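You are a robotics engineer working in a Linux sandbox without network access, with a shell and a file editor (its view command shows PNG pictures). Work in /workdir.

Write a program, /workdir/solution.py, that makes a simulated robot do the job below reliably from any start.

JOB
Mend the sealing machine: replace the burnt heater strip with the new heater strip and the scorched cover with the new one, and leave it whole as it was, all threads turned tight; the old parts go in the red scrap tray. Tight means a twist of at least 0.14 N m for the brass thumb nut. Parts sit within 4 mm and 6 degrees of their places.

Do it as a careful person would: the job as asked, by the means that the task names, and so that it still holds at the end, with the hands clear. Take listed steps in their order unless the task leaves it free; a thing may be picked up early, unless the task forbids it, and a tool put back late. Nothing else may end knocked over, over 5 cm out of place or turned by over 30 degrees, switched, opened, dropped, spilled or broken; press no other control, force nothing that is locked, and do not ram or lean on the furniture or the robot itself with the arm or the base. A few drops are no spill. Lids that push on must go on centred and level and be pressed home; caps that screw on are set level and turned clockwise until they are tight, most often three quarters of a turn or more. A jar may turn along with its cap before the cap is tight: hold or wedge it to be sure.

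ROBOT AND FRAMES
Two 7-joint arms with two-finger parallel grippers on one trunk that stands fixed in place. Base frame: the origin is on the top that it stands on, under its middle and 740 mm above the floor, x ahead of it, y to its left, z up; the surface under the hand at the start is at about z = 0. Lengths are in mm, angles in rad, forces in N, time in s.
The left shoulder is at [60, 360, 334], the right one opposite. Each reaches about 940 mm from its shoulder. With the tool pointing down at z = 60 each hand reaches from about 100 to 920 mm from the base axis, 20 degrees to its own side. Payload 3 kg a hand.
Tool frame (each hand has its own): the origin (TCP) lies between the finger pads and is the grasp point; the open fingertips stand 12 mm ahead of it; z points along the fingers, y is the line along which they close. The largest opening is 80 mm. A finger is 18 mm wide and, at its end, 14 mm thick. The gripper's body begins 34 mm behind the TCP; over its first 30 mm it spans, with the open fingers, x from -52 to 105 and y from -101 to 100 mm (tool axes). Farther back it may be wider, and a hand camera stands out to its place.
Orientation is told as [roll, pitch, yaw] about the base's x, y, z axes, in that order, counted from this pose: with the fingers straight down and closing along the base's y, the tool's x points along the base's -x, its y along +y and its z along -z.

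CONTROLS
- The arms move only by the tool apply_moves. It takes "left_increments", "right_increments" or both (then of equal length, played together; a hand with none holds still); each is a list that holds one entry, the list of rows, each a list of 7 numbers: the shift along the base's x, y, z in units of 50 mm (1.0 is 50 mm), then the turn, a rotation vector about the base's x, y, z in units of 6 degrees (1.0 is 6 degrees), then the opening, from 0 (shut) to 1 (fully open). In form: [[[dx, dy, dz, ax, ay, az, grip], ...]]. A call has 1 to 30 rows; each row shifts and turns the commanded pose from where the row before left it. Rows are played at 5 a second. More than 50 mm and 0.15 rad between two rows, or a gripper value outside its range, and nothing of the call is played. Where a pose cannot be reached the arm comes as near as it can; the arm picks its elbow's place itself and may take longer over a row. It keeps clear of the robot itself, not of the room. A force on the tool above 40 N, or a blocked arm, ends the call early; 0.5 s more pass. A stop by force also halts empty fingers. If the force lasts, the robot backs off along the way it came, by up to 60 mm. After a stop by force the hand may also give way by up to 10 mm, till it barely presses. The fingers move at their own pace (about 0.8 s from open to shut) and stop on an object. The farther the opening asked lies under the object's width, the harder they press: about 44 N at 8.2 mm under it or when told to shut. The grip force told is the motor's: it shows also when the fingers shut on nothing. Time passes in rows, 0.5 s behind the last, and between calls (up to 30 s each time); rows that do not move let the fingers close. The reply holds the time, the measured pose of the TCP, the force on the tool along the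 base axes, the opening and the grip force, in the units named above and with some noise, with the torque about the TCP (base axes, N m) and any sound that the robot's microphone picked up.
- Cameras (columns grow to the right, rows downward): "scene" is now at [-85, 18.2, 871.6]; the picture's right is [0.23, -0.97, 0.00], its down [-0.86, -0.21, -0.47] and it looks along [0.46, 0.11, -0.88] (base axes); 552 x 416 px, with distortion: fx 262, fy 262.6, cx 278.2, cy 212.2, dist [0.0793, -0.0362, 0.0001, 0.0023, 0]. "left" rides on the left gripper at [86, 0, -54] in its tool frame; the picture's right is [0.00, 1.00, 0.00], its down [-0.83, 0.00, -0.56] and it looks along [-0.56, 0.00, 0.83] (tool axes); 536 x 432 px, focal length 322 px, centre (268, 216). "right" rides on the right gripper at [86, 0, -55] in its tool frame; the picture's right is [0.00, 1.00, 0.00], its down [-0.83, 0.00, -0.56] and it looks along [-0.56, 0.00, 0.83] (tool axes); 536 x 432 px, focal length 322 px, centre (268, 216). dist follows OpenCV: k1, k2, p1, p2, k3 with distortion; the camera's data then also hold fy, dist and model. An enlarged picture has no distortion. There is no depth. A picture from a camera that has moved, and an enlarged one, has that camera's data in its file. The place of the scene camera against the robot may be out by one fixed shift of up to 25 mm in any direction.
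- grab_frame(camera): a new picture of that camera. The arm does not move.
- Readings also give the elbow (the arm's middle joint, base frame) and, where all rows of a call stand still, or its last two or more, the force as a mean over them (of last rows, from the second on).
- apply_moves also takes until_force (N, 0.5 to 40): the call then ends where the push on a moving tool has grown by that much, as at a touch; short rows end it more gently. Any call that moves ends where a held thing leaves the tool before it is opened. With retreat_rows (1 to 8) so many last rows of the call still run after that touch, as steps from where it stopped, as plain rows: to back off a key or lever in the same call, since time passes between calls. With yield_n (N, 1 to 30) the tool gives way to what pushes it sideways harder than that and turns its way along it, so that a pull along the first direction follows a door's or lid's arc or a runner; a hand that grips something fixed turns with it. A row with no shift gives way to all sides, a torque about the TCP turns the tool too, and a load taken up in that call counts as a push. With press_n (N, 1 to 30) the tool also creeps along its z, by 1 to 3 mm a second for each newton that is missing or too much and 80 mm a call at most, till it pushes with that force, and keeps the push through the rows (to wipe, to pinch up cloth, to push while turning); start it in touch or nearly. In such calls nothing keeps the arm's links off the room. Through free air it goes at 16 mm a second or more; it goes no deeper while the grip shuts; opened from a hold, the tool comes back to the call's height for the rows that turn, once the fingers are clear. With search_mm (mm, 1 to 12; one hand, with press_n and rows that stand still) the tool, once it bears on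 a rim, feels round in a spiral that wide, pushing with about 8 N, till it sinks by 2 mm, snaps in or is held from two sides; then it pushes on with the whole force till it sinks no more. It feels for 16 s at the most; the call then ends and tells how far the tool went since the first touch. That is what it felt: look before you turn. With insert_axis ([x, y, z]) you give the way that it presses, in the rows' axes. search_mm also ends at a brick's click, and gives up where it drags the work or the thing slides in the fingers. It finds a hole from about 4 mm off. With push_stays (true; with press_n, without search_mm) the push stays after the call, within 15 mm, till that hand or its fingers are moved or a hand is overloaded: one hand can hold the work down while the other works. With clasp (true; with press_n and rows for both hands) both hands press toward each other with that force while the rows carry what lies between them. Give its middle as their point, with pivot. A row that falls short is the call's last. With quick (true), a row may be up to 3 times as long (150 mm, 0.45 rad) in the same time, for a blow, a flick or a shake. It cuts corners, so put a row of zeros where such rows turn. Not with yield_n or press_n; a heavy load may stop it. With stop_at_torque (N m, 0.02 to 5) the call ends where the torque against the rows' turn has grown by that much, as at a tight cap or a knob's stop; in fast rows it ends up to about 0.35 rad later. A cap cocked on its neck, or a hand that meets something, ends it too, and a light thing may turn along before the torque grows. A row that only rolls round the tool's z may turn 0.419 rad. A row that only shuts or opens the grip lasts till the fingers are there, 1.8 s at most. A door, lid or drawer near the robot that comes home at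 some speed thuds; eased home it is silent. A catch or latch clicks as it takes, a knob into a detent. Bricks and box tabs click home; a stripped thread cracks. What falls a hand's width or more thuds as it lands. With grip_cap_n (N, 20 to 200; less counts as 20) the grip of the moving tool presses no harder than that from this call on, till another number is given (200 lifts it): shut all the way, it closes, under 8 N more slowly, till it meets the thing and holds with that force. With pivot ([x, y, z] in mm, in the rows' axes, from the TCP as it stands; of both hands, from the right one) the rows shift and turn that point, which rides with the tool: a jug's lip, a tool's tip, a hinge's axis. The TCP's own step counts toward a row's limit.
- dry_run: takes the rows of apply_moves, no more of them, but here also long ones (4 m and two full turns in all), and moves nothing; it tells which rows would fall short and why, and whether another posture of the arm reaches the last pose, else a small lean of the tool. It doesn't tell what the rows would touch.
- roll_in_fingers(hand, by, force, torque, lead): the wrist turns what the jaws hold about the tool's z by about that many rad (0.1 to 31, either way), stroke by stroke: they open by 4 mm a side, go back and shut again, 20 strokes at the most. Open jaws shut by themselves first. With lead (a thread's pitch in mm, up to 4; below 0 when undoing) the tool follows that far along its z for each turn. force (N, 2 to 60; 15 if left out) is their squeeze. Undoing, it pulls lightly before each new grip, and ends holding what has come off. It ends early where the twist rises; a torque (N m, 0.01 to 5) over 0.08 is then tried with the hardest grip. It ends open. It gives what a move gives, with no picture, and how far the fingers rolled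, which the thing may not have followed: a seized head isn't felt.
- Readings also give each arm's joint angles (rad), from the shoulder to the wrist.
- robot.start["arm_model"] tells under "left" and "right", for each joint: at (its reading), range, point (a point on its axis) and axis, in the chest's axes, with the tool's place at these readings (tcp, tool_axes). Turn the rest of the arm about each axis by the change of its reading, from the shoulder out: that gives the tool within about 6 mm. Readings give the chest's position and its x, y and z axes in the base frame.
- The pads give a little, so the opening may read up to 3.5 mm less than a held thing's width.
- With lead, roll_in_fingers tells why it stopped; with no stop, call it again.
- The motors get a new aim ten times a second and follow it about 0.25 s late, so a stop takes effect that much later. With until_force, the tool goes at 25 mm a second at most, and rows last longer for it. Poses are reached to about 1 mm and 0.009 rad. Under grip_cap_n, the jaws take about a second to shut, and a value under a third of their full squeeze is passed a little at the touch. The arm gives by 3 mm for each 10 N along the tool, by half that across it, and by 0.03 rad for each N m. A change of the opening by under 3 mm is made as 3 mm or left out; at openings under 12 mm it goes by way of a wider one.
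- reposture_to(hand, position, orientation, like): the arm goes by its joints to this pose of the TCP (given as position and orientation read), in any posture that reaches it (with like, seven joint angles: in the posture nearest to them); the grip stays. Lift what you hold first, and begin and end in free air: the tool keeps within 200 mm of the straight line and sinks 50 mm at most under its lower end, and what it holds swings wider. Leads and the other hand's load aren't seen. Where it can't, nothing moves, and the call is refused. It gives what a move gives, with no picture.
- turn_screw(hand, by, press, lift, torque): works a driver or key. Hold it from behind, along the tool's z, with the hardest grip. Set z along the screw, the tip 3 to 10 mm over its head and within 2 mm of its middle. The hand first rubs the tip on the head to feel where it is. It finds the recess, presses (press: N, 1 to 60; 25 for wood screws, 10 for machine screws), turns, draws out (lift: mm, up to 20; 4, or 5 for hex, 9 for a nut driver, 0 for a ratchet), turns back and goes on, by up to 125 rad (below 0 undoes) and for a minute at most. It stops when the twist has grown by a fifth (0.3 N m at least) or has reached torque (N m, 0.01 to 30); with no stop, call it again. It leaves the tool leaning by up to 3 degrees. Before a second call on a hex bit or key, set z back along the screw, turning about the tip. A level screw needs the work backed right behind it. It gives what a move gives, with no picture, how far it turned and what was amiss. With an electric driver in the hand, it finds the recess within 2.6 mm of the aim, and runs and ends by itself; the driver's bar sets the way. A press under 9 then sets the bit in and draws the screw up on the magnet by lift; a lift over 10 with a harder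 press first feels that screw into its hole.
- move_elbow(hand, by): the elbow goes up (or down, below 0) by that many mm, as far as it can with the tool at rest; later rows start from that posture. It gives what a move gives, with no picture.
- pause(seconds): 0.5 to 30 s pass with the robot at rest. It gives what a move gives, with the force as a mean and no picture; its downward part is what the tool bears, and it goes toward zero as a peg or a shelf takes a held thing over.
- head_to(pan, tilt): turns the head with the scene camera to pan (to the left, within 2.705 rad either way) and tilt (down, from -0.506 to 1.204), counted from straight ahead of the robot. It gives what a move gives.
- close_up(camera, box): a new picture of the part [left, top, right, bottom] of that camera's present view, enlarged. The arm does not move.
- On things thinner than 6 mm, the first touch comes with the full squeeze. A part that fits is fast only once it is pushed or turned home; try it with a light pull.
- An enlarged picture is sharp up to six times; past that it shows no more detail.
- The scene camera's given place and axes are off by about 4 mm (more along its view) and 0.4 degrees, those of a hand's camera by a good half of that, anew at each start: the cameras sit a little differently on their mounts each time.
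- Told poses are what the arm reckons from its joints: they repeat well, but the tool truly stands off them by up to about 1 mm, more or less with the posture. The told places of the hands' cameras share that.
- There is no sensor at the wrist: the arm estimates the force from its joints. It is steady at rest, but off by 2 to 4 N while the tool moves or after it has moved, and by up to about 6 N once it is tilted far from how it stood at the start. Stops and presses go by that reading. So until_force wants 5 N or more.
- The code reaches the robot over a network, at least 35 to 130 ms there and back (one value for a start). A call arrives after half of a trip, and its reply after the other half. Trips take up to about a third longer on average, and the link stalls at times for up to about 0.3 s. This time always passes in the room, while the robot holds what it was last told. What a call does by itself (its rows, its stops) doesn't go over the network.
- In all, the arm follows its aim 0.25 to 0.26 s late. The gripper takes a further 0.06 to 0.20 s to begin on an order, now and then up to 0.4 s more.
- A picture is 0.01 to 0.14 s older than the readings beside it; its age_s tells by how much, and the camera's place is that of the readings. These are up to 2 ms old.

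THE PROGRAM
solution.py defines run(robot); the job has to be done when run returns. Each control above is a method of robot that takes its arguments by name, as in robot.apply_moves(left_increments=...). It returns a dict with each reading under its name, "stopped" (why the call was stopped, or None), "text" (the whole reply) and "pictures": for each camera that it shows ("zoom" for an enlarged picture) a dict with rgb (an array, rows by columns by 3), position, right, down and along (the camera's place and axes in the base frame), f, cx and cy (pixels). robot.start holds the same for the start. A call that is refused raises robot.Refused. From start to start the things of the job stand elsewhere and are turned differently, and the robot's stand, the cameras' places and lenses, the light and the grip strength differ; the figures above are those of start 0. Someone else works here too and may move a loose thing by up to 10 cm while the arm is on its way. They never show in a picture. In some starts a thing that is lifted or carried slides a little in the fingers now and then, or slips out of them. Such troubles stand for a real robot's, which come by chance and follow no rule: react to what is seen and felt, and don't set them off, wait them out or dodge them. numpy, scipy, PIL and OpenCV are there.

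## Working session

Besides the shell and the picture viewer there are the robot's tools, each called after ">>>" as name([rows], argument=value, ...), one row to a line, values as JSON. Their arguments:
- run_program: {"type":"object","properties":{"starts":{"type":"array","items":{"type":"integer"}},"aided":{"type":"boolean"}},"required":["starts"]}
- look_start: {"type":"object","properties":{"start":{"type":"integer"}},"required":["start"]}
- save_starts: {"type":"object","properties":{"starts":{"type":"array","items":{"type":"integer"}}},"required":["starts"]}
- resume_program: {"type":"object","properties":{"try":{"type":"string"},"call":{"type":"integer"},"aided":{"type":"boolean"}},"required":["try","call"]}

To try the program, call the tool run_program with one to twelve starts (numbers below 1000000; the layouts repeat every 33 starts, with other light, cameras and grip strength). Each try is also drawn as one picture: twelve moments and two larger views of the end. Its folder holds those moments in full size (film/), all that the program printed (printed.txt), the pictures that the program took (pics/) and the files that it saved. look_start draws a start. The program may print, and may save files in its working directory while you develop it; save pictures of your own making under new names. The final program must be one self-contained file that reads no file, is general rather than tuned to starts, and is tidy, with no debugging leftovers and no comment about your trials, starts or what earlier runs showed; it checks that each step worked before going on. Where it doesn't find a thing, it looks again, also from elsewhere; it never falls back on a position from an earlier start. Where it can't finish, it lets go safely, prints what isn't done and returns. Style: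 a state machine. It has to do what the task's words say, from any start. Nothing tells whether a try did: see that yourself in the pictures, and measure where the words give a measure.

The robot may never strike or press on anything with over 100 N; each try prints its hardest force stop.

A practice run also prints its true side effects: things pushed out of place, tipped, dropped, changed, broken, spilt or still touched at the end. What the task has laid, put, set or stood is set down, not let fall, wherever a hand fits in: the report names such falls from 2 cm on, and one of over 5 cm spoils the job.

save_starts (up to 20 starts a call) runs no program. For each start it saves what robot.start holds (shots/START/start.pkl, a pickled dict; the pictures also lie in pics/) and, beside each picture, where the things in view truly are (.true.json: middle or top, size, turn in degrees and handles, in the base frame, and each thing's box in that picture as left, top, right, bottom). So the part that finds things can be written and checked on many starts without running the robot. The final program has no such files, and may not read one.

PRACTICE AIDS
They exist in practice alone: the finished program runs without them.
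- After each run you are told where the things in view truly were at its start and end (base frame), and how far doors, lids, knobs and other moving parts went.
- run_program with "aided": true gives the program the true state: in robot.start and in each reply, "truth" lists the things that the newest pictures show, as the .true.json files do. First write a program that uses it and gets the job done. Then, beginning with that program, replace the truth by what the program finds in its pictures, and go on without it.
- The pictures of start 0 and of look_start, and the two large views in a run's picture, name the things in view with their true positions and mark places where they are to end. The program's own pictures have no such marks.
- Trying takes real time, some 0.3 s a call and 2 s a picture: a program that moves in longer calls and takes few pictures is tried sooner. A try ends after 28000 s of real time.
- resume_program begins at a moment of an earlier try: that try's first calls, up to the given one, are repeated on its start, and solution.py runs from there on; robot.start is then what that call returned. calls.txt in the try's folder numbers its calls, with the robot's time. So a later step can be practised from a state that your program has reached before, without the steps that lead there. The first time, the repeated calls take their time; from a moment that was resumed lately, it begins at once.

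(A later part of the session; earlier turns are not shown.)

>>> run_program(starts=[318,321,322,323,324,325,326,327,328,329,330,331], aided=true)

```text
start 318: the program ran to its end; ended at 1064 s after 577 calls; force stops 0; side effects: none; picture: runs/047_start318/film.png
truly, at the start (base frame, mm): bar sealer middle [279.0, 145.0, 44.0], turned -91.0 degrees; new heater strip middle [353.0, 468.0, 21.0], turned 13.0 degrees; new cover middle [303.0, 515.0, 15.0], turned -169.0 degrees; clip frame middle [254.0, 146.0, 66.0], turned -91.0 degrees; brass thumb nut middle [258.0, 274.0, 74.0], turned -91.0 degrees; brass thumb nut middle [251.0, 18.0, 74.0], turned -91.0 degrees; burnt heater strip middle [254.0, 146.0, 65.0], turned -91.0 degrees; scorched cover middle [254.0, 146.0, 61.0], turned -91.0 degrees; red scrap tray top [240.0, -163.0, 6.0], turned -74.0 degrees; sealer leaflet middle [539.0, 160.0, 133.0], turned -88.0 degrees; bar sealer arm middle [376.0, 143.0, 122.0], turned to 135.0 degrees (shut 0.0, open 135.0); spares tray middle [345.0, 503.0, 9.0], turned -77.0 degrees
truly, at the end (base frame, mm): bar sealer middle [279.0, 144.0, 44.0], turned -91.0 degrees; new heater strip middle [253.0, 145.0, 64.0], turned -92.0 degrees; new cover middle [254.0, 144.0, 61.0], turned 88.0 degrees; clip frame middle [254.0, 144.0, 66.0], turned -91.0 degrees; brass thumb nut middle [257.0, 272.0, 74.0], turned 46.0 degrees; brass thumb nut middle [251.0, 16.0, 74.0], turned -179.0 degrees; burnt heater strip middle [250.0, -194.0, 9.0], turned -164.0 degrees; scorched cover middle [235.0, -138.0, 15.0], turned -164.0 degrees; red scrap tray top [240.0, -163.0, 6.0], turned -74.0 degrees; red scrap tray middle [240.0, -163.0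, 12.0], turned -74.0 degrees; sealer leaflet middle [539.0, 160.0, 133.0], turned -88.0 degrees; bar sealer arm middle [376.0, 141.0, 122.0], turned to 135.0 degrees (shut 0.0, open 135.0)
truly, parts that move: bar sealer arm turns from 0 (shut) to 135 (open) degrees: 135 at the start, 135 to 135 on the way, 135 at the end
frame_on: the clip frame does not lie on its seat.
frame_on: the clip frame is not seen where it was left.
The sealer is mended.
t 1064.4

start 321: the program ran to its end; ended at 1022 s after 551 calls; force stops 0; side effects: none; picture: runs/047_start321/film.png
truly, at the start (base frame, mm): bar sealer middle [225.0, 91.0, 44.0], turned -90.0 degrees; new heater strip middle [310.0, 404.0, 21.0], turned -2.0 degrees; new cover middle [312.0, 466.0, 15.0], turned -2.0 degrees; clip frame middle [200.0, 91.0, 66.0], turned -90.0 degrees; brass thumb nut middle [201.0, 219.0, 74.0], turned -90.0 degrees; brass thumb nut middle [200.0, -37.0, 74.0], turned -90.0 degrees; burnt heater strip middle [200.0, 91.0, 65.0], turned -90.0 degrees; scorched cover middle [200.0, 91.0, 61.0], turned -90.0 degrees; red scrap tray top [289.0, -214.0, 6.0], turned -91.0 degrees; sealer leaflet middle [455.0, 102.0, 133.0], turned -92.0 degrees; bar sealer arm middle [323.0, 90.0, 122.0], turned to 135.0 degrees (shut 0.0, open 135.0); spares tray middle [311.0, 440.0, 9.0], turned -92.0 degrees; red scrap tray middle [289.0, -214.0, 12.0], turned -91.0 degrees
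truly, at the end (base frame, mm): bar sealer middle [225.0, 91.0, 44.0], turned -90.0 degrees; new heater strip middle [199.0, 91.0, 64.0], turned -90.0 degrees; new cover middle [199.0, 91.0, 61.0], turned -90.0 degrees; clip frame middle [200.0, 91.0, 66.0], turned -90.0 degrees; brass thumb nut middle [200.0, 219.0, 74.0], turned 115.0 degrees; brass thumb nut middle [199.0, -37.0, 74.0], turned -129.0 degrees; burnt heater strip middle [290.0, -246.0, 9.0], turned 179.0 degrees; scorched cover middle [292.0, -187.0, 15.0], turned 179.0 degrees; red scrap tray top [289.0, -214.0, 6.0], turned -91.0 degrees; red scrap tray middle [289.0, -214.0, 12.0], turned -91.0 degrees; bar sealer arm middle [322.0, 90.0, 122.0], turned to 135.0 degrees (shut 0.0, open 135.0); sealer leaflet middle [455.0, 102.0, 133.0], turned -92.0 degrees
truly, parts that move: bar sealer arm turns from 0 (shut) to 135 (open) degrees: 135 at the start, 135 to 135 on the way, 135 at the end
The sealer is mended.
t 1022.0

start 322: the program ran to its end; ended at 910 s after 471 calls; force stops 0; side effects: none; picture: runs/047_start322/film.png
truly, at the start (base frame, mm): bar sealer middle [289.0, 113.0, 44.0], turned -93.0 degrees; new heater strip middle [292.0, 455.0, 21.0], turned -13.0 degrees; new cover middle [307.0, 515.0, 15.0], turned -13.0 degrees; clip frame middle [264.0, 114.0, 66.0], turned -93.0 degrees; brass thumb nut middle [270.0, 242.0, 74.0], turned -93.0 degrees; brass thumb nut middle [258.0, -14.0, 74.0], turned -93.0 degrees; burnt heater strip middle [264.0, 114.0, 65.0], turned -93.0 degrees; scorched cover middle [264.0, 114.0, 61.0], turned -93.0 degrees; red scrap tray top [255.0, -164.0, 6.0], turned -94.0 degrees; bar sealer arm middle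 [386.0, 108.0, 122.0], turned to 135.0 degrees (shut 0.0, open 135.0); sealer leaflet middle [526.0, 156.0, 133.0], turned -94.0 degrees; spares tray middle [301.0, 490.0, 9.0], turned -103.0 degrees; red scrap tray middle [255.0, -164.0, 12.0], turned -94.0 degrees
truly, at the end (base frame, mm): bar sealer middle [288.0, 112.0, 44.0], turned -93.0 degrees; new heater strip middle [263.0, 114.0, 64.0], turned -93.0 degrees; new cover middle [263.0, 112.0, 61.0], turned -93.0 degrees; clip frame middle [263.0, 113.0, 66.0], turned -93.0 degrees; brass thumb nut middle [269.0, 241.0, 74.0], turned -139.0 degrees; brass thumb nut middle [256.0, -15.0, 74.0], turned 87.0 degrees; burnt heater strip middle [254.0, -195.0, 9.0], turned 176.0 degrees; scorched cover middle [286.0, -139.0, 15.0], turned 176.0 degrees; red scrap tray top [255.0, -164.0, 6.0], turned -94.0 degrees; red scrap tray middle [255.0, -164.0, 12.0], turned -94.0 degrees; bar sealer arm middle [385.0, 107.0, 122.0], turned to 135.0 degrees (shut 0.0, open 135.0); sealer leaflet middle [526.0, 156.0, 133.0], turned -94.0 degrees
truly, parts that move: bar sealer arm turns from 0 (shut) to 135 (open) degrees: 135 at the start, 135 to 135 on the way, 135 at the end
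The sealer is mended.
t 909.7

start 323: the program ran to its end; ended at 1019 s after 529 calls; force stops 0; side effects: none; picture: runs/047_start323/film.png
truly, at the start (base frame, mm): bar sealer middle [286.0, 122.0, 44.0], turned -91.0 degrees; new heater strip middle [290.0, 450.0, 21.0], turned -10.0 degrees; new cover middle [301.0, 511.0, 15.0], turned -10.0 degrees; clip frame middle [261.0, 122.0, 66.0], turned -91.0 degrees; brass thumb nut middle [263.0, 250.0, 74.0], turned -91.0 degrees; brass thumb nut middle [258.0, -6.0, 74.0], turned -91.0 degrees; burnt heater strip middle [261.0, 122.0, 65.0], turned -91.0 degrees; scorched cover middle [261.0, 122.0, 61.0], turned -91.0 degrees; red scrap tray top [238.0, -159.0, 6.0], turned -90.0 degrees; sealer leaflet middle [560.0, 158.0, 133.0], turned -90.0 degrees; bar sealer arm middle [383.0, 120.0, 122.0], turned to 135.0 degrees (shut 0.0, open 135.0); spares tray middle [296.0, 485.0, 9.0], turned -100.0 degrees
truly, at the end (base frame, mm): bar sealer middle [285.0, 121.0, 44.0], turned -91.0 degrees; new heater strip middle [260.0, 122.0, 64.0], turned -91.0 degrees; new cover middle [260.0, 121.0, 61.0], turned -91.0 degrees; clip frame middle [260.0, 122.0, 66.0], turned -91.0 degrees; brass thumb nut middle [262.0, 250.0, 74.0], turned -141.0 degrees; brass thumb nut middle [258.0, -6.0, 74.0], turned -130.0 degrees; burnt heater strip middle [238.0, -190.0, 9.0], turned 180.0 degrees; scorched cover middle [239.0, -134.0, 15.0], turned 180.0 degrees; red scrap tray top [238.0, -159.0, 6.0], turned -90.0 degrees; red scrap tray middle [238.0, -159.0, 12.0], turned -90.0 degrees; bar sealer arm middle [382.0, 120.0, 122.0], turned to 135.0 degrees (shut 0.0, open 135.0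); sealer leaflet middle [560.0, 158.0, 133.0], turned -90.0 degrees
truly, parts that move: bar sealer arm turns from 0 (shut) to 135 (open) degrees: 135 at the start, 135 to 135 on the way, 135 at the end
old_cover_out: the scorched cover does not come to lie.
frame_on: the clip frame has left the fingers.
The sealer is mended.
t 1019.0

start 324: the program ran to its end; ended at 908 s after 490 calls; force stops 0; side effects: none; picture: runs/047_start324/film.png
truly, at the start (base frame, mm): bar sealer middle [283.0, 139.0, 44.0], turned -92.0 degrees; new heater strip middle [338.0, 457.0, 21.0], turned -5.0 degrees; new cover middle [343.0, 518.0, 15.0], turned -5.0 degrees; clip frame middle [258.0, 139.0, 66.0], turned -92.0 degrees; brass thumb nut middle [262.0, 267.0, 74.0], turned -92.0 degrees; brass thumb nut middle [254.0, 11.0, 74.0], turned -92.0 degrees; burnt heater strip middle [258.0, 139.0, 65.0], turned -92.0 degrees; scorched cover middle [258.0, 139.0, 61.0], turned -92.0 degrees; red scrap tray top [297.0, -166.0, 6.0], turned -93.0 degrees; bar sealer arm middle [380.0, 136.0, 122.0], turned to 135.0 degrees (shut 0.0, open 135.0); sealer leaflet middle [560.0, 158.0, 133.0], turned -90.0 degrees; spares tray middle [341.0, 492.0, 9.0], turned -95.0 degrees; red scrap tray middle [297.0, -166.0, 12.0], turned -93.0 degrees
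truly, at the end (base frame, mm): bar sealer middle [282.0, 139.0, 44.0], turned -92.0 degrees; new heater strip middle [257.0, 138.0, 64.0], turned -92.0 degrees; new cover middle [257.0, 139.0, 61.0], turned -92.0 degrees; clip frame middle [257.0, 139.0, 66.0], turned -92.0 degrees; brass thumb nut middle [261.0, 267.0, 74.0], turned 44.0 degrees; brass thumb nut middle [253.0, 11.0, 74.0], turned 48.0 degrees; burnt heater strip middle [296.0, -198.0, 9.0], turned 176.0 degrees; scorched cover middle [300.0, -140.0, 15.0], turned 177.0 degrees; red scrap tray top [297.0, -166.0, 6.0], turned -93.0 degrees; red scrap tray middle [297.0, -166.0, 12.0], turned -93.0 degrees; sealer leaflet middle [560.0, 158.0, 133.0], turned -90.0 degrees; bar sealer arm middle [379.0, 136.0, 122.0], turned to 135.0 degrees (shut 0.0, open 135.0)
truly, parts that move: bar sealer arm turns from 0 (shut) to 135 (open) degrees: 135 at the start, 135 to 135 on the way, 135 at the end
The sealer is mended.
t 908.1

start 325: the program ran to its end; ended at 900 s after 492 calls; force stops 0; side effects: none; picture: runs/047_start325/film.png
truly, at the start (base frame, mm): bar sealer middle [284.0, 156.0, 44.0], turned -92.0 degrees; new heater strip middle [322.0, 450.0, 21.0], turned -5.0 degrees; new cover middle [328.0, 512.0, 15.0], turned -5.0 degrees; clip frame middle [259.0, 157.0, 66.0], turned -92.0 degrees; brass thumb nut middle [263.0, 285.0, 74.0], turned -92.0 degrees; brass thumb nut middle [256.0, 29.0, 74.0], turned -92.0 degrees; burnt heater strip middle [259.0, 157.0, 65.0], turned -92.0 degrees; scorched cover middle [259.0, 157.0, 61.0], turned -92.0 degrees; red scrap tray top [373.0, -160.0, 6.0], turned -93.0 degrees; sealer leaflet middle [535.0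, 157.0, 133.0], turned -86.0 degrees; bar sealer arm middle [381.0, 153.0, 122.0], turned to 135.0 degrees (shut 0.0, open 135.0); spares tray middle [325.0, 486.0, 9.0], turned -95.0 degrees
truly, at the end (base frame, mm): bar sealer middle [284.0, 156.0, 44.0], turned -92.0 degrees; new heater strip middle [259.0, 156.0, 64.0], turned -92.0 degrees; new cover middle [259.0, 156.0, 61.0], turned -92.0 degrees; clip frame middle [259.0, 156.0, 66.0], turned -92.0 degrees; brass thumb nut middle [263.0, 284.0, 74.0], turned 49.0 degrees; brass thumb nut middle [255.0, 29.0, 74.0], turned 107.0 degrees; burnt heater strip middle [372.0, -192.0, 9.0], turned 176.0 degrees; scorched cover middle [377.0, -135.0, 15.0], turned 177.0 degrees; red scrap tray top [373.0, -160.0, 6.0], turned -93.0 degrees; red scrap tray middle [373.0, -160.0, 12.0], turned -93.0 degrees; bar sealer arm middle [381.0, 153.0, 122.0], turned to 135.0 degrees (shut 0.0, open 135.0); sealer leaflet middle [535.0, 157.0, 133.0], turned -86.0 degrees
truly, parts that move: bar sealer arm turns from 0 (shut) to 135 (open) degrees: 135 at the start, 135 to 135 on the way, 135 at the end
The sealer is mended.
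t 900.0

start 326: the program ran to its end; ended at 936 s after 493 calls; force stops 0; side effects: none; picture: runs/047_start326/film.png
truly, at the start (base frame, mm): bar sealer middle [270.0, 158.0, 44.0], turned -90.0 degrees; new heater strip middle [344.0, 442.0, 21.0], turned 8.0 degrees; new cover middle [337.0, 519.0, 15.0], turned -175.0 degrees; clip frame middle [245.0, 158.0, 66.0], turned -90.0 degrees; brass thumb nut middle [245.0, 286.0, 74.0], turned -90.0 degrees; brass thumb nut middle [245.0, 30.0, 74.0], turned -90.0 degrees; burnt heater strip middle [245.0, 158.0, 65.0], turned -90.0 degrees; scorched cover middle [245.0, 158.0, 61.0], turned -90.0 degrees; red scrap tray top [230.0, -130.0, 6.0], turned -78.0 degrees; sealer leaflet middle [560.0, 158.0, 133.0], turned -90.0 degrees; bar sealer arm middle [367.0, 158.0, 122.0], turned to 135.0 degrees (shut 0.0, open 135.0); spares tray middle [338.0, 478.0, 9.0], turned -82.0 degrees
truly, at the end (base frame, mm): bar sealer middle [269.0, 157.0, 44.0], turned -90.0 degrees; new heater strip middle [244.0, 158.0, 64.0], turned -90.0 degrees; new cover middle [244.0, 157.0, 61.0], turned 89.0 degrees; clip frame middle [244.0, 157.0, 66.0], turned -90.0 degrees; brass thumb nut middle [245.0, 285.0, 74.0], turned -18.0 degrees; brass thumb nut middle [243.0, 29.0, 74.0], turned -133.0 degrees; burnt heater strip middle [239.0, -162.0, 9.0], turned -168.0 degrees; scorched cover middle [226.0, -105.0, 15.0], turned -168.0 degrees; red scrap tray top [230.0, -130.0, 6.0], turned -78.0 degrees; red scrap tray middle [230.0, -130.0, 12.0], turned -78.0 degrees; bar sealer arm middle [366.0, 156.0, 122.0], turned to 135.0 degrees (shut 0.0, open 135.0); sealer leaflet middle [560.0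, 158.0, 133.0], turned -90.0 degrees
truly, parts that move: bar sealer arm turns from 0 (shut) to 135 (open) degrees: 135 at the start, 135 to 135 on the way, 135 at the end
The sealer is mended.
t 935.9

start 327: the program ran to its end; ended at 1089 s after 579 calls; force stops 1, the hardest at 40 N; side effects: none; picture: runs/047_start327/film.png
truly, at the start (base frame, mm): bar sealer middle [229.0, 156.0, 44.0], turned -89.0 degrees; new heater strip middle [272.0, 458.0, 21.0], turned 5.0 degrees; new cover middle [267.0, 520.0, 15.0], turned 5.0 degrees; clip frame middle [204.0, 156.0, 66.0], turned -89.0 degrees; brass thumb nut middle [201.0, 284.0, 74.0], turned -89.0 degrees; brass thumb nut middle [207.0, 28.0, 74.0], turned -89.0 degrees; burnt heater strip middle [204.0, 156.0, 65.0], turned -89.0 degrees; scorched cover middle [204.0, 156.0, 61.0], turned -89.0 degrees; red scrap tray top [203.0, -136.0, 6.0], turned -95.0 degrees; sealer leaflet middle [487.0, 155.0, 133.0], turned -92.0 degrees; spares tray middle [269.0, 494.0, 9.0], turned -85.0 degrees; bar sealer arm middle [326.0, 159.0, 122.0], turned to 135.0 degrees (shut 0.0, open 135.0)
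truly, at the end (base frame, mm): bar sealer middle [228.0, 156.0, 44.0], turned -88.0 degrees; new heater strip middle [203.0, 155.0, 64.0], turned -89.0 degrees; new cover middle [203.0, 155.0, 61.0], turned -88.0 degrees; clip frame middle [203.0, 156.0, 66.0], turned -88.0 degrees; brass thumb nut middle [200.0, 284.0, 74.0], turned 40.0 degrees; brass thumb nut middle [207.0, 28.0, 74.0], turned 49.0 degrees; burnt heater strip middle [203.0, -152.0, 9.0], turned 175.0 degrees; scorched cover middle [206.0, -112.0, 15.0], turned 175.0 degrees; red scrap tray top [203.0, -136.0, 6.0], turned -95.0 degrees; red scrap tray middle [203.0, -136.0, 12.0], turned -95.0 degrees; sealer leaflet middle [487.0, 155.0, 133.0], turned -92.0 degrees
truly, parts that move: bar sealer arm turns from 0 (shut) to 135 (open) degrees: 135 at the start, 135 to 135 on the way, 135 at the end
old_strip_out: the burnt strip is not in the tray.
The sealer is mended.
t 1088.8

start 328: the program ran to its end; ended at 1026 s after 566 calls; force stops 0; side effects: none; picture: runs/047_start328/film.png
truly, at the start (base frame, mm): bar sealer middle [289.0, 54.0, 44.0], turned -87.0 degrees; new heater strip middle [345.0, 359.0, 21.0], turned -3.0 degrees; new cover middle [348.0, 421.0, 15.0], turned -3.0 degrees; clip frame middle [264.0, 53.0, 66.0], turned -87.0 degrees; brass thumb nut middle [257.0, 180.0, 74.0], turned -87.0 degrees; brass thumb nut middle [271.0, -75.0, 74.0], turned -87.0 degrees; burnt heater strip middle [264.0, 53.0, 65.0], turned -87.0 degrees; scorched cover middle [264.0, 53.0, 61.0], turned -87.0 degrees; red scrap tray top [321.0, -263.0, 6.0], turned -84.0 degrees; sealer leaflet middle [560.0, 58.0, 133.0], turned -90.0 degrees;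 bar sealer arm middle [386.0, 59.0, 122.0], turned to 135.0 degrees (shut 0.0, open 135.0); spares tray middle [347.0, 395.0, 9.0], turned -93.0 degrees
truly, at the end (base frame, mm): bar sealer middle [288.0, 53.0, 44.0], turned -87.0 degrees; new heater strip middle [263.0, 51.0, 64.0], turned -87.0 degrees; new cover middle [264.0, 51.0, 61.0], turned -87.0 degrees; clip frame middle [263.0, 51.0, 66.0], turned -87.0 degrees; brass thumb nut middle [256.0, 179.0, 74.0], turned -151.0 degrees; brass thumb nut middle [270.0, -76.0, 74.0], turned 100.0 degrees; burnt heater strip middle [325.0, -294.0, 9.0], turned -174.0 degrees; scorched cover middle [319.0, -241.0, 15.0], turned -174.0 degrees; red scrap tray top [321.0, -263.0, 6.0], turned -84.0 degrees; red scrap tray middle [321.0, -263.0, 12.0], turned -84.0 degrees; bar sealer arm middle [385.0, 58.0, 122.0], turned to 135.0 degrees (shut 0.0, open 135.0); sealer leaflet middle [560.0, 58.0, 133.0], turned -90.0 degrees
truly, parts that move: bar sealer arm turns from 0 (shut) to 135 (open) degrees: 135 at the start, 135 to 135 on the way, 135 at the end
frame_off: the clip frame has left the fingers.
new_strip_on: the new strip does not lie on its seat.
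The sealer is mended.
t 1026.0

start 329: the program ran to its end; ended at 891 s after 465 calls; force stops 0; side effects: none; picture: runs/047_start329/film.png
truly, at the start (base frame, mm): bar sealer middle [220.0, 58.0, 44.0], turned -90.0 degrees; new heater strip middle [284.0, 360.0, 21.0], turned 2.0 degrees; new cover middle [282.0, 422.0, 15.0], turned 2.0 degrees; clip frame middle [195.0, 58.0, 66.0], turned -90.0 degrees; brass thumb nut middle [195.0, 186.0, 74.0], turned -90.0 degrees; brass thumb nut middle [195.0, -70.0, 74.0], turned -90.0 degrees; burnt heater strip middle [195.0, 58.0, 65.0], turned -90.0 degrees; scorched cover middle [195.0, 58.0, 61.0], turned -90.0 degrees; red scrap tray top [299.0, -262.0, 6.0], turned -85.0 degrees; sealer leaflet middle [529.0, 58.0, 133.0], turned -89.0 degrees; bar sealer arm middle [317.0, 58.0, 122.0], turned to 135.0 degrees (shut 0.0, open 135.0); spares tray middle [283.0, 396.0, 9.0], turned -88.0 degrees; red scrap tray middle [299.0, -262.0, 12.0], turned -85.0 degrees
truly, at the end (base frame, mm): bar sealer middle [219.0, 57.0, 44.0], turned -90.0 degrees; new heater strip middle [194.0, 56.0, 64.0], turned -90.0 degrees; new cover middle [194.0, 57.0, 61.0], turned -90.0 degrees; clip frame middle [194.0, 57.0, 66.0], turned -90.0 degrees; brass thumb nut middle [194.0, 185.0, 74.0], turned -163.0 degrees; brass thumb nut middle [194.0, -71.0, 74.0], turned -177.0 degrees; burnt heater strip middle [302.0, -293.0, 9.0], turned -175.0 degrees; scorched cover middle [298.0, -236.0, 15.0], turned -175.0 degrees; red scrap tray top [299.0, -262.0, 6.0], turned -85.0 degrees; red scrap tray middle [299.0, -262.0, 12.0], turned -85.0 degrees; bar sealer arm middle [316.0, 57.0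, 122.0], turned to 135.0 degrees (shut 0.0, open 135.0); sealer leaflet middle [529.0, 58.0, 133.0], turned -89.0 degrees
truly, parts that move: bar sealer arm turns from 0 (shut) to 135 (open) degrees: 135 at the start, 135 to 135 on the way, 135 at the end
The sealer is mended.
t 891.3

start 330: the program ran to its end; ended at 949 s after 502 calls; force stops 0; side effects: none; picture: runs/047_start330/film.png
truly, at the start (base frame, mm): bar sealer middle [286.0, 144.0, 44.0], turned -86.0 degrees; new heater strip middle [255.0, 449.0, 21.0], turned -3.0 degrees; new cover middle [258.0, 510.0, 15.0], turned -3.0 degrees; clip frame middle [261.0, 142.0, 66.0], turned -86.0 degrees; brass thumb nut middle [253.0, 270.0, 74.0], turned -86.0 degrees; brass thumb nut middle [268.0, 14.0, 74.0], turned -86.0 degrees; burnt heater strip middle [261.0, 142.0, 65.0], turned -86.0 degrees; scorched cover middle [261.0, 142.0, 61.0], turned -86.0 degrees; red scrap tray top [281.0, -158.0, 6.0], turned -92.0 degrees; sealer leaflet middle [543.0, 155.0, 133.0], turned -87.0 degrees; bar sealer arm middle [382.0, 150.0, 122.0], turned to 135.0 degrees (shut 0.0, open 135.0); spares tray middle [256.0, 484.0, 9.0], turned -93.0 degrees
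truly, at the end (base frame, mm): bar sealer middle [284.0, 143.0, 44.0], turned -87.0 degrees; new heater strip middle [259.0, 141.0, 64.0], turned -87.0 degrees; new cover middle [259.0, 141.0, 61.0], turned -87.0 degrees; clip frame middle [259.0, 142.0, 66.0], turned -87.0 degrees; brass thumb nut middle [252.0, 270.0, 74.0], turned -134.0 degrees; brass thumb nut middle [267.0, 14.0, 74.0], turned -126.0 degrees; burnt heater strip middle [280.0, -188.0, 9.0], turned 178.0 degrees; scorched cover middle [283.0, -133.0, 15.0], turned 177.0 degrees; red scrap tray top [281.0, -158.0, 6.0], turned -92.0 degrees; red scrap tray middle [281.0, -158.0, 12.0], turned -92.0 degrees; bar sealer arm middle [381.0, 149.0, 122.0], turned to 135.0 degrees (shut 0.0, open 135.0); sealer leaflet middle [543.0, 155.0, 133.0], turned -87.0 degrees
truly, parts that move: bar sealer arm turns from 0 (shut) to 135 (open) degrees: 135 at the start, 135 to 135 on the way, 135 at the end
The sealer is mended.
t 949.2

start 331: the program ran to its end; ended at 897 s after 475 calls; force stops 0; side effects: none; picture: runs/047_start331/film.png
truly, at the start (base frame, mm): bar sealer middle [286.0, 125.0, 44.0], turned -90.0 degrees; new heater strip middle [331.0, 453.0, 21.0], turned 5.0 degrees; new cover middle [325.0, 515.0, 15.0], turned 5.0 degrees; clip frame middle [261.0, 125.0, 66.0], turned -90.0 degrees; brass thumb nut middle [262.0, 253.0, 74.0], turned -90.0 degrees; brass thumb nut middle [260.0, -3.0, 74.0], turned -90.0 degrees; burnt heater strip middle [261.0, 125.0, 65.0], turned -90.0 degrees; scorched cover middle [261.0, 125.0, 61.0], turned -90.0 degrees; red scrap tray top [294.0, -122.0, 6.0], turned -90.0 degrees; sealer leaflet middle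 [572.0, 156.0, 133.0], turned -90.0 degrees; bar sealer arm middle [383.0, 124.0, 122.0], turned to 135.0 degrees (shut 0.0, open 135.0); spares tray middle [327.0, 489.0, 9.0], turned -85.0 degrees
truly, at the end (base frame, mm): bar sealer middle [285.0, 124.0, 44.0], turned -91.0 degrees; new heater strip middle [259.0, 125.0, 64.0], turned -91.0 degrees; new cover middle [260.0, 124.0, 61.0], turned -91.0 degrees; clip frame middle [260.0, 124.0, 66.0], turned -91.0 degrees; brass thumb nut middle [261.0, 252.0, 74.0], turned -101.0 degrees; brass thumb nut middle [258.0, -4.0, 74.0], turned 95.0 degrees; burnt heater strip middle [292.0, -153.0, 9.0], turned 180.0 degrees; scorched cover middle [351.0, -98.0, 15.0], turned 179.0 degrees; red scrap tray top [294.0, -122.0, 6.0], turned -90.0 degrees; red scrap tray middle [294.0, -122.0, 12.0], turned -90.0 degrees; bar sealer arm middle [382.0, 123.0, 122.0], turned to 135.0 degrees (shut 0.0, open 135.0); sealer leaflet middle [572.0, 156.0, 133.0], turned -90.0 degrees
truly, parts that move: bar sealer arm turns from 0 (shut) to 135 (open) degrees: 135 at the start, 135 to 135 on the way, 135 at the end
The sealer is mended.
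t 896.6
```

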